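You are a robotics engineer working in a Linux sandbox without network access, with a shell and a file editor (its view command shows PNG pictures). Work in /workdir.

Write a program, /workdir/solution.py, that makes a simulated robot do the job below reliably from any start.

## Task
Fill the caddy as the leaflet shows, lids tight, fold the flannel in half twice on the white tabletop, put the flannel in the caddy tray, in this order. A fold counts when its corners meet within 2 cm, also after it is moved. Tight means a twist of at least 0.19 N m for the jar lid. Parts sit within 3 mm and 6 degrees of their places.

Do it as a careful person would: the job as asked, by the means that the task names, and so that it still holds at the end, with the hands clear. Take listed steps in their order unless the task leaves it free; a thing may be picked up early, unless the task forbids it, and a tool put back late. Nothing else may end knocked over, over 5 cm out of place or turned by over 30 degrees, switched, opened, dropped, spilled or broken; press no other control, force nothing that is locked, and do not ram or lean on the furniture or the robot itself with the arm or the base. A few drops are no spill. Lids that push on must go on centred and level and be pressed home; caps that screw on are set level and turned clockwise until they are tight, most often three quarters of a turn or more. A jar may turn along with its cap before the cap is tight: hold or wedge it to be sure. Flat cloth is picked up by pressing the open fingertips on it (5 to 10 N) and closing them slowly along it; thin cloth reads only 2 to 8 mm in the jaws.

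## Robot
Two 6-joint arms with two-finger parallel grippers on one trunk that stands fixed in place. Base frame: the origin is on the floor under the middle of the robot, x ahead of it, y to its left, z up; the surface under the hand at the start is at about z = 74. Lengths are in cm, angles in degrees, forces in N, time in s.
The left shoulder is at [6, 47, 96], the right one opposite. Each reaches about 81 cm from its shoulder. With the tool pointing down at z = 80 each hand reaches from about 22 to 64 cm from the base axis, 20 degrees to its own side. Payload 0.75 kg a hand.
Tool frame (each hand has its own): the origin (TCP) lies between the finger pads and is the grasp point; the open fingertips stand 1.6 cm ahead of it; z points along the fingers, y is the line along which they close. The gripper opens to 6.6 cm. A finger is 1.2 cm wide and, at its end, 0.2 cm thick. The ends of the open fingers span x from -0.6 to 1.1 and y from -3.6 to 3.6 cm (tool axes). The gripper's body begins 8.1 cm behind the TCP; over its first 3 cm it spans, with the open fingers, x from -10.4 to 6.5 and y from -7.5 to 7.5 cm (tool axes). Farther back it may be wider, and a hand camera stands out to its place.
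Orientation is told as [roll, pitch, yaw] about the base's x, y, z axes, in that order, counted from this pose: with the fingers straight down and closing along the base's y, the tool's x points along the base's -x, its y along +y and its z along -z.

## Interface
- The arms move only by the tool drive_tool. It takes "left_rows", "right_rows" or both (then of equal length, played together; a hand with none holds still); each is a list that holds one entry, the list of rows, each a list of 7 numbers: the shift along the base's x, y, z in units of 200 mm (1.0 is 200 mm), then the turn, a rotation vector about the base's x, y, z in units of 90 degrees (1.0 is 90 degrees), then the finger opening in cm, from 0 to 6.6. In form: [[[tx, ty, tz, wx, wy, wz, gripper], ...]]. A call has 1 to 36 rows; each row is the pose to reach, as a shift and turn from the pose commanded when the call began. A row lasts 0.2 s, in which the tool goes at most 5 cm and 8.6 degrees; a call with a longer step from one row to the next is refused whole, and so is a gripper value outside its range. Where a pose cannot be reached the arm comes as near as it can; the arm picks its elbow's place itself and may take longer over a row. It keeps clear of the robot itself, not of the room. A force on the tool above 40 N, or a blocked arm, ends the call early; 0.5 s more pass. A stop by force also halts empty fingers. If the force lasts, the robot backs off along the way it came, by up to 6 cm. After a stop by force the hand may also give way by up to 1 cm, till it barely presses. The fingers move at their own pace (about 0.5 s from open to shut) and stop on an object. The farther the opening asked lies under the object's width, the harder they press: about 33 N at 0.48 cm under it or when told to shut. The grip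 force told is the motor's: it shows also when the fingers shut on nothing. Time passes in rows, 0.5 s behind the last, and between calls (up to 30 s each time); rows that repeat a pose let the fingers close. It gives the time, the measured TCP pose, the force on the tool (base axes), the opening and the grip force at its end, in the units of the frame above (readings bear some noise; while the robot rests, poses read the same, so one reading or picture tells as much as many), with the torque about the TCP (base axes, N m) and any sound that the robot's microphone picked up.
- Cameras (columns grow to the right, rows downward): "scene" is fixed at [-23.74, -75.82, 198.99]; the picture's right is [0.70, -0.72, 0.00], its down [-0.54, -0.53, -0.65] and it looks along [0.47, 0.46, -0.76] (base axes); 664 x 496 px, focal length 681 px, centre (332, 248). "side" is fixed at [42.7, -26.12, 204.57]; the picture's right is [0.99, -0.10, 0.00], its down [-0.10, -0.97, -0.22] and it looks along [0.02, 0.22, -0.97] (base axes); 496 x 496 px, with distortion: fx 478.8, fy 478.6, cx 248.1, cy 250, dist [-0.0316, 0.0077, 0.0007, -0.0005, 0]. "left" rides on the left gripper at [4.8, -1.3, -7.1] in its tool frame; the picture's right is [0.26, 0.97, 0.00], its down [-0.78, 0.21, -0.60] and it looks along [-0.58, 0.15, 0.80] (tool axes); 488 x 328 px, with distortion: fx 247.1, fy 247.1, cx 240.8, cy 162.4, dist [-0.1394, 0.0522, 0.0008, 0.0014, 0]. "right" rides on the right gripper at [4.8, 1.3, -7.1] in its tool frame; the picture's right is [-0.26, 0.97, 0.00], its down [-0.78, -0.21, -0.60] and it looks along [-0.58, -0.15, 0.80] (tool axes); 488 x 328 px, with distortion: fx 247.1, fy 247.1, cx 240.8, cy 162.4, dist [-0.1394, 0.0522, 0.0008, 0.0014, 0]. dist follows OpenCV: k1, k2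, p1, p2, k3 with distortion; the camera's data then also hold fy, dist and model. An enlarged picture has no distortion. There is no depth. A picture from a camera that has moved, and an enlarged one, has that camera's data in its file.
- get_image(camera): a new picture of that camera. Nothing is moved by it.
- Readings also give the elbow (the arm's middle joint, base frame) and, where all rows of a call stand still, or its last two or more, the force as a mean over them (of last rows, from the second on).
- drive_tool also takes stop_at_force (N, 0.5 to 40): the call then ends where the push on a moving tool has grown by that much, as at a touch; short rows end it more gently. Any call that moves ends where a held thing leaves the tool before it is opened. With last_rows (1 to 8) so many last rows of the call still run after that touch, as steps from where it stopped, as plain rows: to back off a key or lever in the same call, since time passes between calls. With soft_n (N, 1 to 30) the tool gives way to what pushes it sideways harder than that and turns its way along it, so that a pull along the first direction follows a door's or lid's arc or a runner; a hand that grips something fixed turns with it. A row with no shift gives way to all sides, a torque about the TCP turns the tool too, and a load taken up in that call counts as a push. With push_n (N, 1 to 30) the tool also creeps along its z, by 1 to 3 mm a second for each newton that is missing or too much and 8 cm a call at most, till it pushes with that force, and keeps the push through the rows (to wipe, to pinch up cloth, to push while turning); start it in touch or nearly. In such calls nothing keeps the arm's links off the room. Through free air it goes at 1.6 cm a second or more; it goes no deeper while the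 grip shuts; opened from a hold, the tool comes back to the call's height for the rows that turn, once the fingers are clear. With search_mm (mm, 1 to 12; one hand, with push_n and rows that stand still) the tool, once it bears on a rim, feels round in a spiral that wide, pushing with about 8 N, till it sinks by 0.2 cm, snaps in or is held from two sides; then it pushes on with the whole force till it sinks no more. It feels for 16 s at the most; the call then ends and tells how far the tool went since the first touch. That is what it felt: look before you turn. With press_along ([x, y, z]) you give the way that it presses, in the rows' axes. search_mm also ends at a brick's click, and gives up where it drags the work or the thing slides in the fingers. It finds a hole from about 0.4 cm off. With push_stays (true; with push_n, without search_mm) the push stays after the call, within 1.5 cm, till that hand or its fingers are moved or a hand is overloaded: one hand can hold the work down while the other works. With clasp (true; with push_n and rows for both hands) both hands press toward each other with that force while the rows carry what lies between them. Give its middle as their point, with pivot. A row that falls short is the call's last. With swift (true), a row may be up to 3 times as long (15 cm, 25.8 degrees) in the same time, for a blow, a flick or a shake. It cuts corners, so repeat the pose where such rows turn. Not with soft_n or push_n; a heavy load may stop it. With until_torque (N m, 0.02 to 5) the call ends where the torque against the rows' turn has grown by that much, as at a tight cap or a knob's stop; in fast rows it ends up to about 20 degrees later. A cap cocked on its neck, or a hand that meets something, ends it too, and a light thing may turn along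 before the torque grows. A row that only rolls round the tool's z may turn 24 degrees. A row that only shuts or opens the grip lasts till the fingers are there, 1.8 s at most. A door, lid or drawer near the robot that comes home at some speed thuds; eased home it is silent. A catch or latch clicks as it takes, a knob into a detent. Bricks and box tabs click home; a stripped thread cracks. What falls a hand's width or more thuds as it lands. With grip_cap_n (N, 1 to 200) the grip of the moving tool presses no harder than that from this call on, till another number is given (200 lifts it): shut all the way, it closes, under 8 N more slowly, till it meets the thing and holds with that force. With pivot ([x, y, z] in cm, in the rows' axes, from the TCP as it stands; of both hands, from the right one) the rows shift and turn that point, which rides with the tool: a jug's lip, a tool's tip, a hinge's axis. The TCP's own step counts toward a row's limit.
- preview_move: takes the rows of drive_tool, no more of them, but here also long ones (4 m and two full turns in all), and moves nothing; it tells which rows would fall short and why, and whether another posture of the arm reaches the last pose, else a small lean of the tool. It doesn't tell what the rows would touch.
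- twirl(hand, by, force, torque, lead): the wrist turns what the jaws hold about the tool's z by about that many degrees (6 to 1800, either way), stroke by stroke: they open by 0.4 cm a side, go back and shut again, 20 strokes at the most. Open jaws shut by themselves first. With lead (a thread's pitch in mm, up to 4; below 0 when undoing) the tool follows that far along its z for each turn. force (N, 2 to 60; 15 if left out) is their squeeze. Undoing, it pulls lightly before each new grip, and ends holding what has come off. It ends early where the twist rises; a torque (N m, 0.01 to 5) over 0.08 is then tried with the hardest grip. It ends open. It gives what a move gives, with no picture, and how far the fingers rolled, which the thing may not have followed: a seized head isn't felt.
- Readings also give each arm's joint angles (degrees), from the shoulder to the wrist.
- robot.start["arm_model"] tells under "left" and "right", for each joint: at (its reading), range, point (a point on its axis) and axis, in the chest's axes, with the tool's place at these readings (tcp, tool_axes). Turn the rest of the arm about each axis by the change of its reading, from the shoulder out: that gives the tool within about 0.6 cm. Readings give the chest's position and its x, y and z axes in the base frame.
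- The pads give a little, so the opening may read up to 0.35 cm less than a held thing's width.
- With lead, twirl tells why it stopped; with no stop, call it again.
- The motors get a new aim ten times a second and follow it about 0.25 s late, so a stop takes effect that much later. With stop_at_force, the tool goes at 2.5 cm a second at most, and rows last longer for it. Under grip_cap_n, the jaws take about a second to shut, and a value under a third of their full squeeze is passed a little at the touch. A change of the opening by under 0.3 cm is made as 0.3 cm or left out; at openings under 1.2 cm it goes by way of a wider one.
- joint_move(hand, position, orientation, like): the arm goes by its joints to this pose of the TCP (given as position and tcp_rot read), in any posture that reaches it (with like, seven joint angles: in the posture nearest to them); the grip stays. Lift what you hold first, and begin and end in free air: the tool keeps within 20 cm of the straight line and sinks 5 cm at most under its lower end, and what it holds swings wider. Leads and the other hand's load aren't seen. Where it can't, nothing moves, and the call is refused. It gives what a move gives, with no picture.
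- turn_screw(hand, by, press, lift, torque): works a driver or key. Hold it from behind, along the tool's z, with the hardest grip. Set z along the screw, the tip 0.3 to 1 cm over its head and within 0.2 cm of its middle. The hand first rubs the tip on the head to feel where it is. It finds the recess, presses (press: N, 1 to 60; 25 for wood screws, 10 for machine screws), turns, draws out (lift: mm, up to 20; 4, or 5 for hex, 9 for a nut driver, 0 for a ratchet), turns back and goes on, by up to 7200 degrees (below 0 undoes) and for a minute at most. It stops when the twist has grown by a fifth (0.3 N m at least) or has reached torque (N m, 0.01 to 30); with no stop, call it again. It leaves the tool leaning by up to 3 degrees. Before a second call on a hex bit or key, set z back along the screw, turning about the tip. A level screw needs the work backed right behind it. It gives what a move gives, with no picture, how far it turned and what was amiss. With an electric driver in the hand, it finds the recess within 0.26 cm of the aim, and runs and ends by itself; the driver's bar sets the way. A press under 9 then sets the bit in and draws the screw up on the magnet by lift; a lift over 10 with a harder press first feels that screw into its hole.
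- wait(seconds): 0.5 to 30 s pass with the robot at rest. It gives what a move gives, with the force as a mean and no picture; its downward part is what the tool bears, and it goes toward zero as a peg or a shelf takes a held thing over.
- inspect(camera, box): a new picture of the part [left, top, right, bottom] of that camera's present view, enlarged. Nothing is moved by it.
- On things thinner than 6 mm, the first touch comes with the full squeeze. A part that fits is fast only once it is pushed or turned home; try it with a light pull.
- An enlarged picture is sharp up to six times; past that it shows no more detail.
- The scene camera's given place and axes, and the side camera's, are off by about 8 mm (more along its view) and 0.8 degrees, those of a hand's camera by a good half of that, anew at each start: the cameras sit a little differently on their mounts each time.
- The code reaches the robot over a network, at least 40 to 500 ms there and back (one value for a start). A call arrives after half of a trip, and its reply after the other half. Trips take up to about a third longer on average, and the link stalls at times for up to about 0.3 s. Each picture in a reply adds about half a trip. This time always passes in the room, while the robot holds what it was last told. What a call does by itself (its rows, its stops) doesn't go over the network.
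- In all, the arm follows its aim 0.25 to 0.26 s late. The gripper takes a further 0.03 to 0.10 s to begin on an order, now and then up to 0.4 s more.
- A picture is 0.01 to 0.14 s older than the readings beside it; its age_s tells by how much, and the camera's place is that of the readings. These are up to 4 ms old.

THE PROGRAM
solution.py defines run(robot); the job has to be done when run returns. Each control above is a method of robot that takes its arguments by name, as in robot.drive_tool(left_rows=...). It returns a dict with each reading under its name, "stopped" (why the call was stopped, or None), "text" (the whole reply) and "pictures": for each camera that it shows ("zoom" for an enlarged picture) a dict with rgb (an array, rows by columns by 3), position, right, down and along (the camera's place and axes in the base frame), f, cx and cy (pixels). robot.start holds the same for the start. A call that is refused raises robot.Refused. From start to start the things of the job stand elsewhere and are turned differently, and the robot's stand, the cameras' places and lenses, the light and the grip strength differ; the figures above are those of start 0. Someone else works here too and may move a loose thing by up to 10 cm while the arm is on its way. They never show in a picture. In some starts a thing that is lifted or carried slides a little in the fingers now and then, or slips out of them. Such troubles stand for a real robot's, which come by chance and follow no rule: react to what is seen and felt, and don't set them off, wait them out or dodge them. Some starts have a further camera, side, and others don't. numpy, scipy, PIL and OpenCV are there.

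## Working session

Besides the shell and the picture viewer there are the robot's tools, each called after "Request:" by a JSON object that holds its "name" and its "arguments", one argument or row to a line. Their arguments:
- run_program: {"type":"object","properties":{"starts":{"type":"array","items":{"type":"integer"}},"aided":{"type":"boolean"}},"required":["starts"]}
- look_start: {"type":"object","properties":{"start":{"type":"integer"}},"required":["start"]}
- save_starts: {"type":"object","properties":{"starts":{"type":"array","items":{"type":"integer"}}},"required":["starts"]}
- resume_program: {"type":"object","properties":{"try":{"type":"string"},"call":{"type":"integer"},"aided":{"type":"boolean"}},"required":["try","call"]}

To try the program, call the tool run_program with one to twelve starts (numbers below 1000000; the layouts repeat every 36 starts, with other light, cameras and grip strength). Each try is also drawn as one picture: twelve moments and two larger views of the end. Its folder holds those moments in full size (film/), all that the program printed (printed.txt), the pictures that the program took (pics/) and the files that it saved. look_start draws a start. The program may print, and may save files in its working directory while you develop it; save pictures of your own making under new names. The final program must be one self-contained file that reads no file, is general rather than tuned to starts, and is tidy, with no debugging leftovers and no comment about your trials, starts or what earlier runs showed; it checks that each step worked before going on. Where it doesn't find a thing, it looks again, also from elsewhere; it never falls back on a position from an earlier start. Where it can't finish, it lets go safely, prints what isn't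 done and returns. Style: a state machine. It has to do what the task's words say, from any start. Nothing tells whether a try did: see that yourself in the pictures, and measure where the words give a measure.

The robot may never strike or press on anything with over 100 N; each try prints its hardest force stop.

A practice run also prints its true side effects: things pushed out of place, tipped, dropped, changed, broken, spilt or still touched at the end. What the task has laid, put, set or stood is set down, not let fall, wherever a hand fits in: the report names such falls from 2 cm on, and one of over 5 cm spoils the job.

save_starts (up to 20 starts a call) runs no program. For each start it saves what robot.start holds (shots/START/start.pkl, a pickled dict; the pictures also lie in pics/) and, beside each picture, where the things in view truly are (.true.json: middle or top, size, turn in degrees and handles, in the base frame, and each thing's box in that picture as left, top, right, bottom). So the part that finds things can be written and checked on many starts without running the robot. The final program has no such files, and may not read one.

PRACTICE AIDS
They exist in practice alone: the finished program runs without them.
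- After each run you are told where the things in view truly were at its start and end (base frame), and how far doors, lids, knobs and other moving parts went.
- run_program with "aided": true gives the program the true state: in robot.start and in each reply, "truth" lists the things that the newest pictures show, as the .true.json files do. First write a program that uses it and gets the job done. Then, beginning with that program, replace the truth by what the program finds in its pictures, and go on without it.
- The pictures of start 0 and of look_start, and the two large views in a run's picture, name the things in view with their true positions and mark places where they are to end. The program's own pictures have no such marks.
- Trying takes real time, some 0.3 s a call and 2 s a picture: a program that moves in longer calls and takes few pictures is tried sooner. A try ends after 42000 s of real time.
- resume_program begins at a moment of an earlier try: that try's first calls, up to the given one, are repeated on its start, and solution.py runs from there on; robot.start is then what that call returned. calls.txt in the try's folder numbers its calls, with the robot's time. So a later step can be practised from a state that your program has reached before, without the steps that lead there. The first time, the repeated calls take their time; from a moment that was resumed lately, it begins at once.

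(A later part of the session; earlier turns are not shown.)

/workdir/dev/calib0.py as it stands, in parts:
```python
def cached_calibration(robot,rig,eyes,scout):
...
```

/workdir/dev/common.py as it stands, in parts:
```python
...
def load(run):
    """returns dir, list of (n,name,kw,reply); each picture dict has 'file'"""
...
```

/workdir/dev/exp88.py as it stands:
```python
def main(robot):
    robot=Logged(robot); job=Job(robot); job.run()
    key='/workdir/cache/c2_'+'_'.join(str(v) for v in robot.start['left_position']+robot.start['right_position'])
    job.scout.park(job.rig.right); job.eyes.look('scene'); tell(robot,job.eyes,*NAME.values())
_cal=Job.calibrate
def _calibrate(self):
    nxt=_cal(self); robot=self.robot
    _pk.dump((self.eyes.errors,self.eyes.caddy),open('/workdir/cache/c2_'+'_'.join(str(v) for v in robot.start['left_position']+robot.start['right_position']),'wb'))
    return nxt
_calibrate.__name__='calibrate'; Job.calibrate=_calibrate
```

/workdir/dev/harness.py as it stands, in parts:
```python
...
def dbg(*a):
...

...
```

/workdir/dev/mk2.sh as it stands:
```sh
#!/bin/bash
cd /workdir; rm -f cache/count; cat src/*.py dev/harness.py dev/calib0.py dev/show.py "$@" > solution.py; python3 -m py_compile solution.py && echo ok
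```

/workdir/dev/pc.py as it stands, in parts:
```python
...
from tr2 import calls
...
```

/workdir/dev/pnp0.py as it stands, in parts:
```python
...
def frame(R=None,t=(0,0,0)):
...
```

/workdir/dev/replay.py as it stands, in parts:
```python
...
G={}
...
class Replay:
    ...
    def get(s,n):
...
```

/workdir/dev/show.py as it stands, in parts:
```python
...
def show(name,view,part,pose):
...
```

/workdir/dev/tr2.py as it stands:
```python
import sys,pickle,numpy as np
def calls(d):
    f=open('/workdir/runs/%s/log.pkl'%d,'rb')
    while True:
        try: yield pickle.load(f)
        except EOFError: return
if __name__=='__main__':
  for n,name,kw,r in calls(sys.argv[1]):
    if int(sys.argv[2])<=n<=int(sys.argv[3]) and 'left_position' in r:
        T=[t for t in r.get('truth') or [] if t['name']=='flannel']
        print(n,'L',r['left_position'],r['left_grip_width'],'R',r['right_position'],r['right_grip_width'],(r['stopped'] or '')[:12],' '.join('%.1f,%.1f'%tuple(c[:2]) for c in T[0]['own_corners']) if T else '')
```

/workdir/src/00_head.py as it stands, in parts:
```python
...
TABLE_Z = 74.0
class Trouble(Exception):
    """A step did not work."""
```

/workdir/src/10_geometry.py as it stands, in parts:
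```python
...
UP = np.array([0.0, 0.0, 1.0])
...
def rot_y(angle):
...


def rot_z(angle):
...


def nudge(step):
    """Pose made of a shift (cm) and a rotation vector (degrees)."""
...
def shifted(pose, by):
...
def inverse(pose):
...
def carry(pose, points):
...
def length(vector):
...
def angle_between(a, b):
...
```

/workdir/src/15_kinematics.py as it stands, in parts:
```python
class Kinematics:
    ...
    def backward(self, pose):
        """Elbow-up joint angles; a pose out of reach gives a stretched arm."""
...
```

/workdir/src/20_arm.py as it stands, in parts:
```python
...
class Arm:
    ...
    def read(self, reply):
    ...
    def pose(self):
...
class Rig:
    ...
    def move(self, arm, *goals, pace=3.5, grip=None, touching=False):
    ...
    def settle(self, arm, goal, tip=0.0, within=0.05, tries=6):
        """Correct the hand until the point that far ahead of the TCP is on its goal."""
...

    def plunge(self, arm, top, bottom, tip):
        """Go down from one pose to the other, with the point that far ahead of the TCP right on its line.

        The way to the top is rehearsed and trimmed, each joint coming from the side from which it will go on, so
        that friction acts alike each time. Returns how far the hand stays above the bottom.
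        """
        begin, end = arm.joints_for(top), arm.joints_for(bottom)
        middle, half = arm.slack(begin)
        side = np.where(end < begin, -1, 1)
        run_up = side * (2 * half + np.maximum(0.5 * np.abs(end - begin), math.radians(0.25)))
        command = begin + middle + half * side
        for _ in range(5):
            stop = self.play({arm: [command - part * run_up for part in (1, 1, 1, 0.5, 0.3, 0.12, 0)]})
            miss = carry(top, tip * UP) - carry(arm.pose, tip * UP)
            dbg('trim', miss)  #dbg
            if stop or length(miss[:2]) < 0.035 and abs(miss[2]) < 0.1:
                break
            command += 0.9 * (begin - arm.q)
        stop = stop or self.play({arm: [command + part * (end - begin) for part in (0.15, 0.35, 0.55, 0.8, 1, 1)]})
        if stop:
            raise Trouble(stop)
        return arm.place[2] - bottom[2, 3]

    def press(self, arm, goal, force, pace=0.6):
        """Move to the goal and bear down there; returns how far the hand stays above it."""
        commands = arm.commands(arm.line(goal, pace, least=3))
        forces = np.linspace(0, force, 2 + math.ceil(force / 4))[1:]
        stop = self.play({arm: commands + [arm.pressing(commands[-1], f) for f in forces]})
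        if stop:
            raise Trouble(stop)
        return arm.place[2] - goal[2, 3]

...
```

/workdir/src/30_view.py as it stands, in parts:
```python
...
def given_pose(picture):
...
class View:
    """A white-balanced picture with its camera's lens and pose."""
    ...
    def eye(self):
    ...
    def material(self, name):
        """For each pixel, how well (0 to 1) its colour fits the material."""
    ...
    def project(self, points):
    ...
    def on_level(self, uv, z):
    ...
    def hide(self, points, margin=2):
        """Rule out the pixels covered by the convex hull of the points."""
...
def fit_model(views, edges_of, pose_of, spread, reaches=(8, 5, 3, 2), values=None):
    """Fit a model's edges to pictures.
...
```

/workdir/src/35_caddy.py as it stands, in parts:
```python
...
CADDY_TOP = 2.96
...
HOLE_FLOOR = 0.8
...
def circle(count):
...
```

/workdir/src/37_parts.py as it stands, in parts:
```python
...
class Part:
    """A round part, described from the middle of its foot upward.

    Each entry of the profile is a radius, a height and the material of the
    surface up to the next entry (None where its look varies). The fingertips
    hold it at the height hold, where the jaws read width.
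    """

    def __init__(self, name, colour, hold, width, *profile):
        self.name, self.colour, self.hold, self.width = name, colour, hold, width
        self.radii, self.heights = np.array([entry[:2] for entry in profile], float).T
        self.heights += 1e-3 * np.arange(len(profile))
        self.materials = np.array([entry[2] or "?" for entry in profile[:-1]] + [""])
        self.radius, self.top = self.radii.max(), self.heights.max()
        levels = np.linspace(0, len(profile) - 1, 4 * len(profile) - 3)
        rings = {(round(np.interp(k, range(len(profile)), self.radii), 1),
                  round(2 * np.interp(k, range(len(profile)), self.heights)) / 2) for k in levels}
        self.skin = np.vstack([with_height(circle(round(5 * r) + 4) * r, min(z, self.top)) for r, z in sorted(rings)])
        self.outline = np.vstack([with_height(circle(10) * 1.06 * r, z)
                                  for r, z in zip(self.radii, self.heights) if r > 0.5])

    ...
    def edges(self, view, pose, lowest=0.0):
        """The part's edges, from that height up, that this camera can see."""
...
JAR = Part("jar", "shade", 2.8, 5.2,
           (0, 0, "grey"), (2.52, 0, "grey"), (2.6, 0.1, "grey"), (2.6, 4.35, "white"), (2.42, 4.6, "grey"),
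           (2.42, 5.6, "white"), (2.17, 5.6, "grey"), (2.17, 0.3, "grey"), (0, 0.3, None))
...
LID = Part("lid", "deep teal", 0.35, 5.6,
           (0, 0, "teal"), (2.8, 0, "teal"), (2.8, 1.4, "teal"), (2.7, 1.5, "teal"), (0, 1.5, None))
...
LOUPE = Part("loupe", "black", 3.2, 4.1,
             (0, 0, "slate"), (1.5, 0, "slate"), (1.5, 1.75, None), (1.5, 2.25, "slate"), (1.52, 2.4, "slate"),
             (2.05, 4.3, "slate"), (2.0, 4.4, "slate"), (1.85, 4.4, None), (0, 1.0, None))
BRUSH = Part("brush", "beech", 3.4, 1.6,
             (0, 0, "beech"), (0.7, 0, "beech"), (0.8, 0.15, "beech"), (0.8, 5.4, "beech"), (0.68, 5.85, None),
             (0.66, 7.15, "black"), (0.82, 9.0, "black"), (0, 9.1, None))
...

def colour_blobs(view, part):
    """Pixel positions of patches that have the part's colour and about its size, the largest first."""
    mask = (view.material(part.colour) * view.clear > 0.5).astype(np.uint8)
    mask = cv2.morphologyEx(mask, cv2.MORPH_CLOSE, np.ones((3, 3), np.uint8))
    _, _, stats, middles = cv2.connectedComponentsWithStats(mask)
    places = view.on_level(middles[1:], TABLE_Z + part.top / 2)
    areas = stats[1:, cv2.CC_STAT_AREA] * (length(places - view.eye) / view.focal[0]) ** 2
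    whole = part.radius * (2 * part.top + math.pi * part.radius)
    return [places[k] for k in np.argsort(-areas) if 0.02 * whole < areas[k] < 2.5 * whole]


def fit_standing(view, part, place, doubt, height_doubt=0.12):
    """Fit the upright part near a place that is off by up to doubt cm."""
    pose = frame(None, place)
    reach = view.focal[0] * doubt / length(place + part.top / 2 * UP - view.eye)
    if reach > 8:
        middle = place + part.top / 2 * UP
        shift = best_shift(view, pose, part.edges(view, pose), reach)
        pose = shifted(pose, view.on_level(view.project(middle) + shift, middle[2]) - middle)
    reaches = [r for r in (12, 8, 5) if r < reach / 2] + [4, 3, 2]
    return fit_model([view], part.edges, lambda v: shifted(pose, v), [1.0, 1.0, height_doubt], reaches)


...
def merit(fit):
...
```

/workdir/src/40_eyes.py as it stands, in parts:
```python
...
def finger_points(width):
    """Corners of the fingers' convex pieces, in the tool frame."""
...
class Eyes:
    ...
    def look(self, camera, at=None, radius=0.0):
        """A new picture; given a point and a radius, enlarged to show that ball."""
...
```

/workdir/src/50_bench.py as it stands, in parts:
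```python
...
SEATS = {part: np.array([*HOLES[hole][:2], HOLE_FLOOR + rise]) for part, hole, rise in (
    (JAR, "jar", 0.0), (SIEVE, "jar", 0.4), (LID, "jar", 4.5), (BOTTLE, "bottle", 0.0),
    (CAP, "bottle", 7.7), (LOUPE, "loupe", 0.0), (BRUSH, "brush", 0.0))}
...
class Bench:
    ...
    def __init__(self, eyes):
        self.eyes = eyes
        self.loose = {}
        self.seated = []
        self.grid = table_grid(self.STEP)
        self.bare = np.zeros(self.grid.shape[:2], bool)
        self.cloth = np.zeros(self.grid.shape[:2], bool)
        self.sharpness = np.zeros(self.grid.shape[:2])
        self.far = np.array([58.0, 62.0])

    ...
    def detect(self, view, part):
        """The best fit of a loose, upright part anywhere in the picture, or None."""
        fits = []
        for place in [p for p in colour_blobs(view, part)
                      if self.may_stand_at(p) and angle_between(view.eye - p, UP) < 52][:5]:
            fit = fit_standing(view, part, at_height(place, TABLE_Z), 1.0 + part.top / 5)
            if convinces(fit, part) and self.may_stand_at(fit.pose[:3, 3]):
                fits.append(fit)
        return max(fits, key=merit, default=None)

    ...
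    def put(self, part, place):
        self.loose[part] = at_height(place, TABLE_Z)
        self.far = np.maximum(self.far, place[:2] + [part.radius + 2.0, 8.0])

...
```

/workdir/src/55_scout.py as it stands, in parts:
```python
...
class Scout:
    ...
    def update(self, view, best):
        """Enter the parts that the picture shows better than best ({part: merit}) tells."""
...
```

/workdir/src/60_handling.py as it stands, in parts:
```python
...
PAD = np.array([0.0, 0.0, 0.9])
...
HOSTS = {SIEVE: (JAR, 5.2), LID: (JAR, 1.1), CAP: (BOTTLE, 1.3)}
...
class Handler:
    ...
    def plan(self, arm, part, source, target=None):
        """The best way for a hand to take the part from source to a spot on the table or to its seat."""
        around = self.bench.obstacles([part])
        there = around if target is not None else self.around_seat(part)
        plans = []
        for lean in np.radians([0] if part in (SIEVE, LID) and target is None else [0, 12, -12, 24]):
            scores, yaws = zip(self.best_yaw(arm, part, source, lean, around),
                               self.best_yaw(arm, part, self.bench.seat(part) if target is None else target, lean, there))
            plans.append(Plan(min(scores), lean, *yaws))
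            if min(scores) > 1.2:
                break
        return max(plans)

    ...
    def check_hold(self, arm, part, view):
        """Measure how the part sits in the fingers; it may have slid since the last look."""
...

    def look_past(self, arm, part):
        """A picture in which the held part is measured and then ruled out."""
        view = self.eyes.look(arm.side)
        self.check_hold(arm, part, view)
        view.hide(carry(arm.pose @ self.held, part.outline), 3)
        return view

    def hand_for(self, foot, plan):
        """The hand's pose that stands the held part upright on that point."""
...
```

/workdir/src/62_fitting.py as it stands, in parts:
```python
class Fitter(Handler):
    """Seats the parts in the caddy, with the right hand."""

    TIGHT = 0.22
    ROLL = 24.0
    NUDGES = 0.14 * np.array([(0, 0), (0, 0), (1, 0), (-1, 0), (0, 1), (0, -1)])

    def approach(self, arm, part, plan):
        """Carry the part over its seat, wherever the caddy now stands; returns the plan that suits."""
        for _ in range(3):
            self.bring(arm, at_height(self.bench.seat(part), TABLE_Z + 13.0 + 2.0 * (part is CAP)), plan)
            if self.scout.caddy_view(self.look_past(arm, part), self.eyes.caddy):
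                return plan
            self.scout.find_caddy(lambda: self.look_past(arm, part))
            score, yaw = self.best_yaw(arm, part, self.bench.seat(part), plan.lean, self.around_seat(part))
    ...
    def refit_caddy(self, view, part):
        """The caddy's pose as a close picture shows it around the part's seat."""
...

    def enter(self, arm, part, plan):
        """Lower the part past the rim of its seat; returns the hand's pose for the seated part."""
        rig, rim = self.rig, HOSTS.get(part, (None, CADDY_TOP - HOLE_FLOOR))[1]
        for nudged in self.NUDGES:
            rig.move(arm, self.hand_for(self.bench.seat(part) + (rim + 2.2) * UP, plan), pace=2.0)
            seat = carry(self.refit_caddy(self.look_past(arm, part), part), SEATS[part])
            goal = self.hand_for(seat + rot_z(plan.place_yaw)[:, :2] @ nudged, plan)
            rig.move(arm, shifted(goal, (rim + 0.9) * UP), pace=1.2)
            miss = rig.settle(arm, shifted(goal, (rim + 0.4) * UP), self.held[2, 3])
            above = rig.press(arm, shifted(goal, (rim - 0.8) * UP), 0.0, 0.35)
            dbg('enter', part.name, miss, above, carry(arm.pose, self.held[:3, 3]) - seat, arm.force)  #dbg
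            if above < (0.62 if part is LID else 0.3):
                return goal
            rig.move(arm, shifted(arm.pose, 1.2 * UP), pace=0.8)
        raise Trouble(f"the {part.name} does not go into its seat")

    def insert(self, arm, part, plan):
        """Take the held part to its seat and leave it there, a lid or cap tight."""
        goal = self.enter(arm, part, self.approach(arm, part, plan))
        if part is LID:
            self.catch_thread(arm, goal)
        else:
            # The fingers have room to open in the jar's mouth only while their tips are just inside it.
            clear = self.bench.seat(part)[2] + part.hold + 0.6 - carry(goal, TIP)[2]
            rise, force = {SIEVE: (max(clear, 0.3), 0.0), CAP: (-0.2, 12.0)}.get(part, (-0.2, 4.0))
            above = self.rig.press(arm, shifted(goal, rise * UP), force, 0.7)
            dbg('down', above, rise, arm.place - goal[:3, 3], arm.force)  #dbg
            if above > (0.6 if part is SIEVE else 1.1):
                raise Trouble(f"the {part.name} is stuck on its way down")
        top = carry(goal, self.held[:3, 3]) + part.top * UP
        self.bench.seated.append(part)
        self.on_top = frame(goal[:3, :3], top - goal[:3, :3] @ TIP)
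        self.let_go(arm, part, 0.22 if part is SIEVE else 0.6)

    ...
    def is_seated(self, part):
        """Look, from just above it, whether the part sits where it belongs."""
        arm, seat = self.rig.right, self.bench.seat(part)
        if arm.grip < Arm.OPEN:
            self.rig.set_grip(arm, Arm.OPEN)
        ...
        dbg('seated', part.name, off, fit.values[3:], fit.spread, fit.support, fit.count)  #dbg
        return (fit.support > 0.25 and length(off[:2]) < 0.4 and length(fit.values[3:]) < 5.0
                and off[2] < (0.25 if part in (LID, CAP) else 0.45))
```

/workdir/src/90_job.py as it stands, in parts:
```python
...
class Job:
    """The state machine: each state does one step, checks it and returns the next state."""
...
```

Request:
{"name": "run_program", "arguments": {
  "starts": [10015,10013,10011,10008],
  "aided": true
}}

```text
start 10015: the program ran to its end; ended at 86 s after 56 calls; force stops 0; side effects: none; picture: runs/160_start10015/film.png
truly, at the start (base frame, cm): caddy middle [45.3, -28.9, 75.5], turned -8.0 degrees; soaking jar middle [57.2, 28.4, 76.8], turned -20.0 degrees; ring sieve middle [40.3, 46.4, 76.3], turned 124.0 degrees; silver wash bottle middle [48.5, 54.2, 78.5], turned 147.0 degrees; eye loupe middle [35.8, 21.9, 76.2], turned -58.0 degrees; ring brush middle [29.2, 34.6, 78.5], turned -107.0 degrees; jar lid middle [43.2, 29.1, 74.7], turned 175.0 degrees; bottle cap middle [31.4, 28.0, 75.0], turned 62.0 degrees; flannel middle [49.9, 5.5, 74.2], its own corners [[34.3, 19.0, 74.1], [35.9, -9.5, 74.3], [65.5, -8.1, 74.1], [64.0, 20.5, 74.1]], 96% lying open; white tabletop top [56.2, 7.5, 74.0], turned -90.0 degrees; caddy tray top [45.9, -24.3, 74.8], turned -8.0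 degrees
truly, at the end (base frame, cm): caddy middle [45.3, -28.9, 75.5], turned -8.0 degrees; soaking jar middle [57.2, 28.4, 76.8], turned -20.0 degrees; ring sieve middle [40.3, 46.4, 76.3], turned 124.0 degrees; silver wash bottle middle [48.5, 54.2, 78.5], turned 147.0 degrees; eye loupe middle [35.8, 21.9, 76.2], turned -58.0 degrees; ring brush middle [29.2, 34.6, 78.5], turned -107.0 degrees; jar lid middle [43.2, 29.1, 74.7], turned 175.0 degrees; bottle cap middle [31.4, 28.0, 75.0], turned 62.0 degrees; flannel middle [49.9, 5.5, 74.2], its own corners [[34.3, 19.0, 74.1], [35.9, -9.5, 74.3], [65.5, -8.1, 74.1], [64.0, 20.5, 74.1]], 96% lying open; white tabletop top [56.2, 7.5, 74.0], turned -90.0 degrees; caddy tray top [45.9, -24.3, 74.8], turned -8.0 degrees; leaflet middle [76.6, -2.5, 87.3], turned -86.0 degrees

start 10013: the program ran to its end; ended at 110 s after 61 calls; force stops 0; side effects: none; picture: runs/160_start10013/film.png
truly, at the start (base frame, cm): caddy middle [42.6, -23.0, 75.5], turned -103.0 degrees; soaking jar middle [37.6, 34.5, 76.8], turned 132.0 degrees; ring sieve middle [23.0, 14.5, 76.3], turned -157.0 degrees; silver wash bottle middle [47.4, 30.4, 78.5], turned -160.0 degrees; eye loupe middle [32.1, 26.0, 76.2], turned 107.0 degrees; ring brush middle [21.6, 41.1, 78.5], turned -73.0 degrees; jar lid middle [52.7, 47.9, 74.7], turned 97.0 degrees; bottle cap middle [38.5, 45.5, 75.0], turned -8.0 degrees; flannel middle [43.2, 9.5, 74.2], its own corners [[26.9, 22.2, 74.1], [29.9, -6.2, 74.3], [59.5, -3.3, 74.1], [56.6, 25.2, 74.1]], 96% lying open; white tabletop top [51.2, 12.5, 74.0], turned -90.0 degrees; caddy tray top [47.0, -24.0, 74.8], turned -103.0 degrees; leaflet middle [71.5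, -2.9, 87.3], turned -89.0 degrees
truly, at the end (base frame, cm): caddy middle [42.6, -23.0, 75.5], turned -103.0 degrees; soaking jar middle [37.6, 34.5, 76.8], turned 132.0 degrees; ring sieve middle [23.0, 14.5, 76.3], turned -157.0 degrees; silver wash bottle middle [47.4, 30.4, 78.5], turned -160.0 degrees; eye loupe middle [32.1, 26.0, 76.2], turned 107.0 degrees; ring brush middle [21.6, 41.1, 78.5], turned -73.0 degrees; jar lid middle [52.7, 47.9, 74.7], turned 97.0 degrees; bottle cap middle [38.5, 45.5, 75.0], turned -8.0 degrees; flannel middle [43.2, 9.5, 74.2], its own corners [[26.9, 22.2, 74.1], [29.9, -6.2, 74.3], [59.5, -3.3, 74.1], [56.6, 25.2, 74.1]], 96% lying open; white tabletop top [51.2, 12.5, 74.0], turned -90.0 degrees; caddy tray top [47.0, -24.0, 74.8], turned -103.0 degrees; leaflet middle [71.5, -2.9, 87.3], turned -89.0 degrees

start 10011: the program ran to its end; ended at 101 s after 59 calls; force stops 0; side effects: none; picture: runs/160_start10011/film.png
truly, at the start (base frame, cm): caddy middle [41.8, -29.3, 75.5], turned -23.0 degrees; soaking jar middle [48.2, 29.2, 76.8], turned -158.0 degrees; ring sieve middle [60.0, 41.0, 76.3], turned 7.0 degrees; silver wash bottle middle [27.0, 12.1, 78.5], turned 128.0 degrees; eye loupe middle [34.7, 34.4, 76.2], turned -81.0 degrees; ring brush middle [29.8, 41.8, 78.5], turned -53.0 degrees; jar lid middle [46.7, 53.1, 74.7], turned 41.0 degrees; bottle cap middle [40.8, 40.8, 75.0], turned 143.0 degrees; flannel middle [50.0, 5.5, 74.2], its own corners [[34.6, 19.3, 74.1], [35.7, -9.2, 74.3], [65.3, -8.4, 74.1], [64.4, 20.2, 74.1]], 97% lying open; white tabletop top [56.2, 7.5, 74.0], turned -90.0 degrees; caddy tray top [43.6, -25.0, 74.8], turned -23.0 degrees
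truly, at the end (base frame, cm): caddy middle [41.8, -29.3, 75.5], turned -23.0 degrees; soaking jar middle [48.2, 29.2, 76.8], turned -158.0 degrees; ring sieve middle [60.0, 41.0, 76.3], turned 7.0 degrees; silver wash bottle middle [27.0, 12.1, 78.5], turned 128.0 degrees; eye loupe middle [34.7, 34.4, 76.2], turned -81.0 degrees; ring brush middle [29.8, 41.8, 78.5], turned -53.0 degrees; jar lid middle [46.7, 53.1, 74.7], turned 41.0 degrees; bottle cap middle [40.8, 40.8, 75.0], turned 143.0 degrees; flannel middle [50.0, 5.5, 74.2], its own corners [[34.6, 19.3, 74.1], [35.7, -9.2, 74.3], [65.3, -8.4, 74.1], [64.4, 20.2, 74.1]], 97% lying open; white tabletop top [56.2, 7.5, 74.0], turned -90.0 degrees; caddy tray top [43.6, -25.0, 74.8], turned -23.0 degrees; leaflet middle [78.0, -13.1, 87.3], turned -89.0 degrees

start 10008: the program ran to its end; ended at 107 s after 64 calls; force stops 0; side effects: none; picture: runs/160_start10008/film.png
truly, at the start (base frame, cm): caddy middle [44.4, -29.0, 75.5], turned -68.0 degrees; soaking jar middle [36.8, 34.5, 76.8], turned 49.0 degrees; ring sieve middle [37.9, 56.6, 76.3], turned -4.0 degrees; silver wash bottle middle [39.3, 24.6, 78.5], turned 122.0 degrees; eye loupe middle [27.8, 15.1, 76.2], turned 4.0 degrees; ring brush middle [43.7, 37.4, 78.5], turned -106.0 degrees; jar lid middle [26.2, 40.6, 74.7], turned 100.0 degrees; bottle cap middle [53.2, 44.6, 75.0], turned -69.0 degrees; flannel middle [48.2, 4.5, 74.2], its own corners [[31.9, 17.2, 74.1], [34.9, -11.2, 74.3], [64.5, -8.3, 74.1], [61.6, 20.2, 74.1]], 96% lying open; white tabletop top [56.2, 7.5, 74.0], turned -90.0 degrees; caddy tray top [48.7, -27.3, 74.8], turned -68.0 degrees
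truly, at the end (base frame, cm): caddy middle [44.4, -29.0, 75.5], turned -68.0 degrees; soaking jar middle [36.8, 34.5, 76.8], turned 49.0 degrees; ring sieve middle [37.9, 56.6, 76.3], turned -4.0 degrees; silver wash bottle middle [39.3, 24.6, 78.5], turned 122.0 degrees; eye loupe middle [27.8, 15.1, 76.2], turned 4.0 degrees; ring brush middle [43.7, 37.4, 78.5], turned -106.0 degrees; jar lid middle [26.2, 40.6, 74.7], turned 100.0 degrees; bottle cap middle [53.2, 44.6, 75.0], turned -69.0 degrees; flannel middle [48.2, 4.5, 74.2], its own corners [[31.9, 17.2, 74.1], [34.9, -11.2, 74.3], [64.5, -8.3, 74.1], [61.6, 20.2, 74.1]], 96% lying open; white tabletop top [56.2, 7.5, 74.0], turned -90.0 degrees; leaflet middle [75.6, -12.3, 87.3], turned -93.0 degrees
```

```bash
cd /workdir; for d in runs/160_*; do grep -aE "^(OUT|trim)" $d/debug.txt | sed 's/trim//' | tr '\n' ' ' | tr -s ' ' | sed 's/OUT \(\[[^]]*\] \[[^]]*\] [^ ]*\)/=> \1\n/g'; done
```

```text
 [0.01 0.01 0.11] [-0.04 0.06 -0.07] [ 0.07 -0.13 0.06] [-0.16 0.07 -0.06] [ 0.11 0.02 -0.12] => [ 0.02 -0.02] [0.04 0.05] -0.12
 [-0.01 -0. 0.19] [-0.11 -0.04 -0. ] [-0.01 0.07 -0.01] [-0.02 -0.05 -0.11] [ 0.01 -0. 0.1 ] => [-0.06 -0.09] [-0.06 0.03] -0.03
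 [-0.01 -0.01 0.06] => [-0.05 0. ] [-0.05 -0.04] 0.0
 [-0.08 0.02 0.14] [ 0.03 -0.14 -0.03] [0.01 0.09 0.04] [-0.01 0.03 -0.16] [ 0.04 -0.03 0.12] => [-0.01 -0.02] [0.04 0.05] 0.0
  [0.03 0.06 0.14] [-0.07 0.01 -0.11] [-0.01 -0.09 0.01] [ 0.01 0.03 -0.07] => [-0.02 -0.04] [-0.04 0.02] -0.03
 [ 0.14 -0.1 0.18] [0.02 0.16 0.07] [-0.03 -0.15 -0.01] [ 0.01 0.01 -0.09] => [-0.14 0.01] [-0.03 -0.02] 0.06
 [-0.04 -0.02 0.01] [ 0.01 -0.02 -0.01] => [ 0.03 -0.04] [-0.03 0.03] 0.13
 [-0.05 -0.01 0.05] [ 0.04 -0.01 -0. ] [0.01 0.08 0.07] [-0.01 -0.04 0.01] [-0.02 0.07 -0.11] => [-0.03 -0.08] [-0.06 0.05] 0.03
  [-0.05 0.05 0.15] [ 0.08 0.06 -0.05] [-0.04 0.04 0.08] [-0.03 0.03 0.03] [-0.12 -0.09 0.02] => [ 0.02 -0.07] [-0.1 0.02] -0.1
 [-0.05 -0.04 0.04] [ 0.07 -0.02 -0.02] [-0.03 -0.05 0.15] [-0.1 0.08 -0.14] [-0.01 0.01 -0.01] => [-0.04 -0.05] [-0.05 0. ] 0.0
 [-0.01 -0.07 0.16] [0.02 0.1 0.21] [ 0.07 -0.12 -0.15] [-0.04 0.05 0.14] [-0.06 -0.14 -0.11] => [ 0.06 -0.03] [-0.09 0.07] 0.18
 [-0.01 0.02 -0.04] => [-0.09 -0.14] [-0.01 -0.05] 0.09
  [-0.01 0.01 -0. ] => [ 0. -0.] [ 0.04 -0.01] -0.02
 [ 0.03 -0.04 0.07] [ 0. -0.03 0.08] => [0.05 0.01] [-0.01 0.03] 0.01
 [-0.01 -0.12 0.02] [-0.01 0.05 -0.01] [ 0.13 -0.07 0.13] [-0.1 0.04 -0.06] [ 0.01 -0.01 -0.02] => [0.08 0.04] [-0.06 0.02] 0.03
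 [ 0.01 -0.09 0.12] [-0.11 0.01 -0.14] [ 0.08 0.01 -0.04] [0.02 0.02 0.04] => [-0. 0.07] [0. 0.05] -0.05
 
```

```bash
cd /workdir && python3 - <<'Q'
p='src/20_arm.py'; s=open(p).read()
s=s[:s.index("    def plunge(")]+s[s.index("    def press(self, arm, goal"):]
open(p,'w').write(s)
Q
for d in runs/14[3-7]_* runs/156*; do n=$(grep -ac "^enter loupe" $d/debug.txt); [ $n -gt 1 ] && { echo $d; grep -aE "^enter loupe" $d/debug.txt | cut -c1-80; }; done 2>/dev/null; grep -n "def resumed_job" -A12 dev/*.py | cut -c1-220; grep -ah "^hold" runs/14[3-7]_*/debug.txt runs/156*/debug.txt | awk '{n[$2]++; if($(NF-1)<=0.4||$NF<=12) b[$2]++; if($(NF-1)<0.75) c[$2]++; s[$2]+=$NF} END{for(k in n) print k,n[k],"bad",b[k]+0,"<.75",c[k]+0,"count",s[k]/n[k]}'; python3 dev/pc.py 328 4 156_start10015:425,436,446,456 147_start7211:$(grep -a -c xx /dev/null; true)1 >/dev/null 2>&1; python3 dev/pc.py 328 4 156_start10015:425,436,443,456
```

```text
runs/145_start3614
enter loupe 0.2 0.45 [ 0.6  -0.06  1.81] [ 0.7 -2.   9. ]
enter loupe 0.03 0.4 [0.36 0.02 1.77] [ 0.1 -1.3 11. ]
enter loupe 0.08 0.5 [0.23 0.1  1.86] [-0.5 -1.2 10.8]
enter loupe 0.03 0.49 [0.02 0.01 1.85] [ 0.4  0.8 13.5]
enter loupe 0.11 0.5 [0.05 0.15 1.86] [-0.1 -1.1 13.2]
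enter loupe 0.2 0.39 [ 0.23 -0.05  1.76] [-1.3 -1.3 11.5]
enter loupe 0.01 0.04 [0.07 0.04 1.4 ] [1.6 0.7 3.4]
runs/146_start3610
enter loupe 0.04 0.73 [ 0.05 -0.04  2.09] [-4.9 -0.5 22. ]
enter loupe 0.02 0.04 [-0.07 -0.14  1.4 ] [ 1.1 -2.1  4.9]
runs/156_start10011
enter loupe 0.04 0.74 [-0.04  0.05  2.1 ] [-4.4 -0.2 23.9]
enter loupe 0.03 0.77 [0.03 0.04 2.13] [-3.8 -0.4 21.5]
enter loupe 0.02 0.78 [0.14 0.06 2.14] [-7.5 -1.1 23.5]
enter loupe 0.05 0.86 [ 0.3  -0.18  2.22] [-7.2 -1.1 22.8]
enter loupe 0.03 -0.02 [-0.12  0.04  1.34] [1.6 0.4 3.9]
dev/calib0.py:16:def resumed_job(raw,run):
dev/calib0.py-17-    robot=Logged(raw); now=robot.start; robot.start=_pk.load(open('/workdir/runs/%s/log.pkl'%run,'rb'))[3]
dev/calib0.py-18-    for c,p in robot.start['pictures'].items():
dev/calib0.py-19-        f='/workdir/runs/%s/pics/000_%s.png'%(run,c)
dev/calib0.py-20-        p['rgb']=cv2.imread(f)[:,:,::-1] if _os.path.exists(f) else _pk.load(open('/workdir/shots/%s/start.pkl'%run.split('start')[1],'rb'))['pictures'][c]['rgb']
dev/calib0.py-21-    job=Job(robot); cached_calibration(robot,job.rig,job.eyes,job.scout); job.calibrated=True
dev/calib0.py-22-    for a in job.rig.arms: a.read(now); a.lag=a.slack(a.q)[0]; a.grip=min(a.width,6.6)
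dev/calib0.py-23-    return robot,job
sieve 204 bad 0 <.75 0 count 41.5931
jar 192 bad 11 <.75 178 count 85.901
cap 182 bad 4 <.75 7 count 20.3077
lid 223 bad 0 <.75 0 count 59.2018
loupe 208 bad 6 <.75 60 count 37.851
brush 208 bad 16 <.75 56 count 22.601
bottle 188 bad 1 <.75 131 count 51.8085
```

View /workdir/view/m.png

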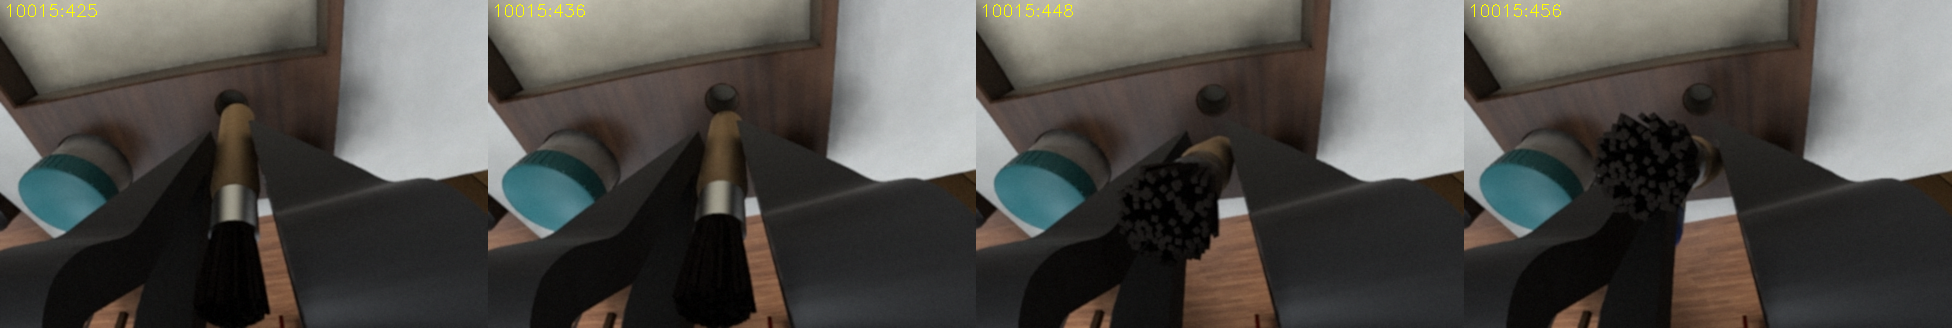

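```bash
cd /workdir && python3 - <<'Q'
p='src/37_parts.py'; s=open(p).read()
s=s.replace("""    hold it at the height hold, where the jaws read width.
""","""    hold it at the height hold, where the jaws read width; between them it can
    swing about the height pivot.
""")
s=s.replace("""        levels = np.linspace(0, len(profile)""","""        self.pivot = self.heights[np.isclose(2 * self.radii, width)].max()
        levels = np.linspace(0, len(profile)""")
open(p,'w').write(s)
p='src/60_handling.py'; s=open(p).read()
s=s.replace("""    def look_past(self""",'''    def check_swing(self, arm, part):
        """Measure how far, in degrees, a touch has swung the part between the fingers."""
        view, before = self.eyes.look(arm.side), arm.pose @ self.held
        pivot = frame(arm.pose[:3, :3], carry(before, part.pivot * UP))
        fits = [fit_model([view], part.edges, lambda v: pivot @ nudge([0, 0, 0, 0, *v, 0]) @ inverse(pivot) @ before,
                          [10.0], (5, 3, 2), [angle]) for angle in range(-16, 17, 2)]
        fit = max(fits, key=lambda fit: merit(fit) - 0.03 * abs(fit.values[0]))
        dbg('swing', part.name, fit.values, fit.support, fit.count, [(round(f.values[0], 1), round(merit(f), 1)) for f in fits[::2]])  #dbg
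        if fit.support < 0.35:
            raise Trouble(f"the {part.name} has shifted in the fingers")
        self.held = inverse(arm.pose) @ fit.pose
        return fit.values[0]

    def look_past(self''')
open(p,'w').write(s)
p='src/62_fitting.py'; s=open(p).read()
s=s.replace("""    NUDGES = 0.14 * np.array([(0, 0), (0, 0), (1, 0), (-1, 0), (0, 1), (0, -1)])
""","""    NUDGES = 0.13 * np.array([(0, 0), (0, 0), (-1, 0), (1, 0), (0, 1), (0, -1), (-1, -1), (1, 1), (-1, 1), (1, -1)])
""")
old=s[s.index("    def enter(self"):s.index("    def insert(self")]
new='''    def dips(self, arm, part, at_rim):
        """Whether the part goes on down from that pose; it is tried lightly first, lest it swing in the fingers."""
        self.rig.move(arm, shifted(at_rim, 0.9 * UP), pace=1.2)
        free = max(arm.force[2], 2.0)
        miss = self.rig.settle(arm, shifted(at_rim, 0.4 * UP), self.held[2, 3])
        if part in (BRUSH, LOUPE):
            above = self.rig.press(arm, shifted(at_rim, -0.45 * UP), 0.0, 0.3)
            dbg('touch', part.name, miss, above, arm.place - at_rim[:3, 3], arm.force, free)  #dbg
            if above > 0.12 and arm.force[2] > free + 5.0:
                return False
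        above = self.rig.press(arm, shifted(at_rim, -0.8 * UP), 0.0, 0.35)
        dbg('enter', part.name, miss, above, arm.place - at_rim[:3, 3], arm.force)  #dbg
        return above < (0.62 if part is LID else 0.3)

    def enter(self, arm, part, plan):
        """Lower the part past the rim of its seat; returns the hand's pose for the seated part."""
        rig, rim, swung = self.rig, HOSTS.get(part, (None, CADDY_TOP - HOLE_FLOOR))[1], 0.0
        for nudged in self.NUDGES:
            rig.move(arm, self.hand_for(self.bench.seat(part) + (rim + 2.2) * UP, plan), pace=2.0)
            seat = carry(self.refit_caddy(self.look_past(arm, part), part), SEATS[part])
            goal = self.hand_for(seat + rot_z(plan.place_yaw)[:, :2] @ nudged, plan)
            if self.dips(arm, part, shifted(goal, rim * UP)):
                return goal
            rig.move(arm, shifted(arm.pose, 2.0 * UP), pace=0.8)
            swung += self.check_swing(arm, part)
            if abs(swung) > 5.0:
                raise Trouble(f"the {part.name} has swung in the fingers")
        raise Trouble(f"the {part.name} does not go into its seat")

'''
s=s.replace(old,new).replace("return (fit.support > 0.25 and","return (fit.support > 0.32 and")
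open(p,'w').write(s)
Q
dev/mk2.sh dev/exp88.py; sed -n 1,15p dev/calib0.py | cut -c1-200; cat > dev/tq19.py <<'Q'
import sys; sys.path.insert(0,'/workdir/dev')
from replay import *
globals().update(G); G['dbg']=lambda *a: print(*[np.round(x,2) if not isinstance(x,(str,list)) else (np.array(x).tolist() if isinstance(x,list) else x) for x in a])
def job_for(run):
    r=Replay(run); J=Job(r); cached_calibration(r,J.rig,J.eyes,J.scout); return r,J
def at(r,J,n):
    k=n
    while 'right_position' not in r.log[k][3]: k-=1
    for a in J.rig.arms: a.read(r.log[k][3])
    r.n=n-1
if __name__=='__main__':
    r,J=job_for('156_start10015'); F=J.fitter; R=J.rig.right
    at(r,J,420); F.held=inverse(R.pose)@frame(None,carry(R.pose,PAD)-4.1*UP); F.held[1,3]=0
    for n in (420,423,425): at(r,J,n); F.check_hold(R,BRUSH,J.eyes.look('right'))
    h=F.held
    for n in (425,436,448):
        at(r,J,n)
        try: F.check_swing(R,BRUSH)
        except Trouble as e: print(e)
    r,J=job_for('156_start10017'); L=J.rig.left
    for f in sorted(glob.glob('/workdir/runs/155_start10017/pics/*_left.json')):
        if not 80<int(os.path.basename(f)[:3])<106: continue
        p=json.load(open(f)); p['rgb']=cv2.imread(f[:-4]+'png')[:,:,::-1]
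        L.q=L.kin.backward(given_pose(p)@inverse(L.given_mount)); v=View(p,L.pose@L.mount,J.eyes.white['left'])
        for fg in finger_points(6.6): v.hide(carry(L.pose,fg))
        t=np.array([38.1,59.6,74.]); fit=fit_standing(v,JAR,t,2.1)
        print(f[-14:],'angle',round(angle_between(v.eye-t,UP)),'blobs',[np.round(b[:2]).tolist() for b in colour_blobs(v,JAR)][:8],'true fit',round(fit.support,2),fit.count,fit.pose[:2,3].round(1))
        if '093' in f: cv2.imwrite('/workdir/view/m.png',np.hstack([p['rgb'][:,:,::-1],cv2.cvtColor((255*v.material('shade')*v.clear).astype(np.uint8),cv2.COLOR_GRAY2BGR)]))
Q
python3 dev/tq19.py
```

```text
ok
def cached_calibration(robot,rig,eyes,scout):
    key='/workdir/cache/c2_'+'_'.join(str(v) for v in robot.start['left_position']+robot.start['right_position'])
    if _os.path.exists(key):
        eyes.errors,eyes.caddy=_pk.load(open(key,'rb'))
        for arm,errors in zip(rig.arms,eyes.errors.reshape(2,12)): arm.zero,arm.mount=np.radians(errors[:6]),arm.given_mount@nudge(errors[6:])
    else:
        for k in range(3):
            try: scout.calibrate(); break
            except Trouble as e: dbg('TROUBLE',e)
        _pk.dump((eyes.errors,eyes.caddy),open(key,'wb'))
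def counter():
    f='/workdir/cache/count'; import fcntl
    with open(f,'a+') as h:
        fcntl.flock(h,fcntl.LOCK_EX); h.seek(0); n=len(h.read()); h.write('x')
    return n
hold brush 1.45 [-0.19 -0.1  -0.36  0.46 -1.51] [0.12 0.05 0.23 0.61 1.68] 0.91 21
hold brush 1.45 [ 0.03 -0.01 -0.02  0.03  0.01] [0.12 0.05 0.24 0.64 1.7 ] 0.65 15
hold brush 1.45 [ 0.    0.    0.   -0.    0.02] [0.12 0.05 0.24 0.64 1.7 ] 0.65 15
swing brush [0.] 0.65 15 [[0.0, 2.5], [0.0, 2.5], [0.0, 2.5], [-0.0, 2.5], [0.0, 2.5], [0.0, 2.5], [0.0, 2.5], [0.0, 2.5], [0.0, 2.5]]
swing brush [-2.61] 0.24 5 [[-2.6, 0.4], [-2.6, 0.4], [-2.6, 0.5], [-2.7, 0.5], [-2.7, 0.5], [-2.7, 0.5], [-2.6, 0.4], [-2.6, 0.4], [-2.6, 0.4]]
the brush has shifted in the fingers
swing brush [0.] 0.0 0 [[0.0, 0.0], [0.0, 0.0], [0.0, 0.0], [0.0, 0.0], [0.0, 0.0], [0.0, 0.0], [0.0, 0.0], [0.0, 0.0], [0.0, 0.0]]
the brush has shifted in the fingers
/082_left.json angle 54 blobs [[75.0, 12.0], [43.0, 60.0], [73.0, -3.0], [96.0, -1.0], [18.0, 30.0], [18.0, -5.0], [21.0, 43.0], [31.0, -6.0]] true fit 0.82 61 [38.5 60.2]
/084_left.json angle 37 blobs [[78.0, 11.0], [51.0, 35.0], [72.0, 48.0], [82.0, 48.0], [20.0, 29.0], [109.0, -9.0], [49.0, 47.0], [27.0, 35.0]] true fit 0.77 121 [38.6 60.2]
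/086_left.json angle 36 blobs [[80.0, 14.0], [51.0, 35.0], [74.0, 43.0], [35.0, 25.0], [117.0, -13.0], [80.0, 52.0], [81.0, 46.0], [48.0, 48.0]] true fit 0.78 145 [38.5 60.1]
/089_left.json angle 38 blobs [[56.0, 64.0], [52.0, 35.0], [79.0, 35.0], [48.0, 47.0], [81.0, 11.0], [79.0, 45.0], [82.0, 85.0], [61.0, 36.0]] true fit 0.0 0 [37.2 57.9]
/091_left.json angle 16 blobs [[46.0, 63.0], [78.0, 56.0], [51.0, 37.0], [133.0, 80.0], [48.0, 47.0], [79.0, 50.0], [79.0, 44.0], [87.0, 28.0]] true fit 0.12 7 [39.6 59.7]
/093_left.json angle 22 blobs [[71.0, 60.0], [36.0, 63.0], [35.0, 27.0], [51.0, 40.0], [81.0, 50.0], [48.0, 47.0], [81.0, 44.0], [28.0, 36.0]] true fit 0.72 136 [38.5 60.1]
/096_left.json angle 46 blobs [[76.0, 20.0], [32.0, 62.0], [97.0, -7.0], [51.0, 35.0], [83.0, 52.0], [28.0, 14.0], [71.0, 3.0], [83.0, 46.0]] true fit 0.52 49 [39.7 61.5]
/098_left.json angle 50 blobs [[79.0, 12.0], [87.0, -1.0], [68.0, 63.0], [51.0, 34.0], [71.0, 1.0], [101.0, -13.0], [50.0, -16.0], [48.0, 49.0]] true fit 0.0 0 [38.  56.5]
/100_left.json angle 31 blobs [[59.0, 64.0], [73.0, 45.0], [52.0, 31.0], [52.0, 38.0], [64.0, 22.0], [87.0, 29.0], [78.0, 51.0], [78.0, 45.0]] true fit 0.0 0 [38.8 57.6]
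```

View /workdir/view/m.png

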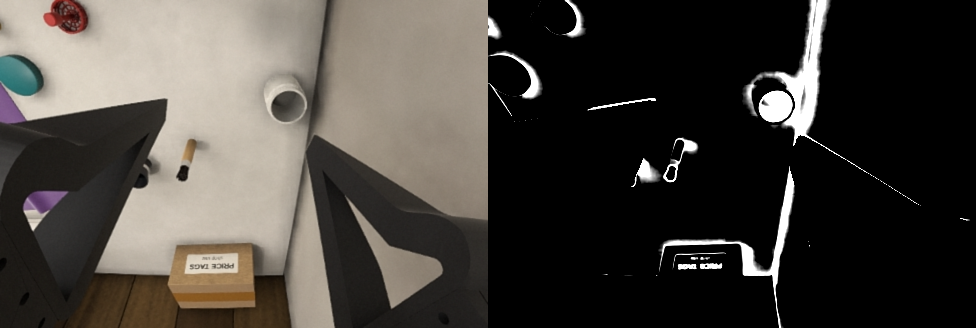

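```bash
cd /workdir && python3 - <<'Q'
p='src/37_parts.py'; s=open(p).read()
old=s[s.index("def colour_blobs"):s.index("def fit_standing")]
new='''def colour_blobs(view, part):
    """Places of patches that have the part's colour and about its size; stout cores first, then the largest."""
    mask = (view.material(part.colour) * view.clear > 0.5).astype(np.uint8)
    span = max(3, round(0.8 * part.radius * view.focal[0] / max(view.eye[2] - TABLE_Z, 10.0)))
    whole, found = part.radius * (2 * part.top + math.pi * part.radius), []
    for patches in (cv2.morphologyEx(mask, cv2.MORPH_OPEN, cv2.getStructuringElement(cv2.MORPH_ELLIPSE, (span, span))),
                    cv2.morphologyEx(mask, cv2.MORPH_CLOSE, np.ones((3, 3), np.uint8))):
        _, _, stats, middles = cv2.connectedComponentsWithStats(patches)
        places = view.on_level(middles[1:], TABLE_Z + part.top / 2)
        areas = stats[1:, cv2.CC_STAT_AREA] * (length(places - view.eye) / view.focal[0]) ** 2
        found += [places[k] for k in np.argsort(-areas) if 0.02 * whole < areas[k] < 2.5 * whole
                  and all(length(places[k] - other) > 0.5 for other in found)]
    return found


'''
s=s.replace(old,new); open(p,'w').write(s)
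p='src/50_bench.py'; s=open(p).read()
s=s.replace("< 52][:5]:","< 52][:8]:").replace("place[:2] + [part.radius + 2.0, 8.0])","place[:2] + [part.radius + 2.0, 3.6])").replace("np.array([58.0, 62.0])","np.array([58.0, 63.0])")
open(p,'w').write(s)
p='src/60_handling.py'; s=open(p).read()
s=s.replace("[0, 12, -12, 24]","[0, 12, -12, 24, -24]")
s=s.replace('''        fits = [fit_model([view], part.edges, lambda v: pivot @ nudge([0, 0, 0, 0, *v, 0]) @ inverse(pivot) @ before,
                          [10.0], (5, 3, 2), [angle]) for angle in range(-16, 17, 2)]
        fit = max(fits, key=lambda fit: merit(fit) - 0.03 * abs(fit.values[0]))
        dbg('swing', part.name, fit.values, fit.support, fit.count, [(round(f.values[0], 1), round(merit(f), 1)) for f in fits[::2]])  #dbg
''','''
        def swung(angle):
            return pivot @ frame(rot_y(math.radians(angle))) @ inverse(pivot) @ before

        fits = {angle: fit_model([view], part.edges, lambda v, about=angle: swung(about + v[0]), [2.0], (4, 3, 2))
                for angle in range(-14, 15, 2)}
        angle, fit = max(fits.items(), key=lambda item: merit(item[1]) - 0.03 * abs(item[0]))
        dbg('swing', part.name, angle + fit.values, fit.support, fit.count, [(round(a + f.values[0], 1), round(merit(f), 1)) for a, f in fits.items()][3:-3])  #dbg
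        show('swing', view, part, fit.pose)  #dbg
''').replace("return fit.values[0]","return angle + fit.values[0]")
open(p,'w').write(s)
p='dev/tq19.py'; s=open(p).read()
s=s.replace("print(f[-14:],'angle'","d=J.bench.detect(v,JAR); print(f[-14:],d and d.pose[:2,3].round(1)); 0 and print('angle'").replace("        if '093' in f","        if 0 and '093' in f")
s=s.replace("    r,J=job_for('156_start10017')","""    ims=[]
    for n,ang in ((425,0),(436,-3),(436,-6)):
        at(r,J,n); v=J.eyes.look('right'); b=R.pose@h; pv=frame(R.pose[:3,:3],carry(b,5.4*UP)); P=pv@frame(rot_y(math.radians(ang)))@inverse(pv)@b
        for im in (np.clip(v.image*255,0,255).astype(np.uint8)[:,:,::-1],cv2.cvtColor((255*v.material('beech')*(.5+.5*v.clear)).astype(np.uint8),cv2.COLOR_GRAY2BGR)):
            im=cv2.resize(im[80:200,210:266],None,fx=4,fy=4,interpolation=cv2.INTER_CUBIC)
            for u in v.project(carry(P,BRUSH.edges(v,P).points)): cv2.circle(im,tuple(((u-[210,80]+.5)*4).astype(int)),1,(0,0,255),-1)
            ims.append(im)
    cv2.imwrite('/workdir/view/m.png',np.hstack(ims))
    r,J=job_for('156_start10017')""")
open(p,'w').write(s)
Q
dev/mk2.sh dev/exp88.py; python3 dev/tq19.py | grep -v ^hold
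```

```text
ok
swing brush [0.] 0.65 15 [[-8.0, 0.0], [-6.0, 0.0], [-3.1, 0.0], [-0.1, 2.5], [0.0, 2.5], [0.1, 2.5], [0.1, 2.5], [6.0, 0.0], [8.0, 0.0]]
swing brush [-2.59] 0.24 5 [[-8.0, 0.0], [-4.6, 0.0], [-3.1, 0.5], [-2.6, 0.5], [-1.6, 0.4], [2.0, 0.0], [4.0, 0.0], [6.0, 0.0], [8.0, 0.0]]
the brush has shifted in the fingers
swing brush [0.] 0.0 0 [[-8.0, 0.0], [-6.0, 0.0], [-4.0, 0.0], [-2.0, 0.0], [0.0, 0.0], [2.0, 0.0], [4.0, 0.0], [6.0, 0.0], [8.0, 0.0]]
the brush has shifted in the fingers
/082_left.json None
/084_left.json [38.5 60.2]
/086_left.json None
/089_left.json None
/091_left.json None
/093_left.json [38.5 60.1]
/096_left.json None
/098_left.json None
/100_left.json None
```

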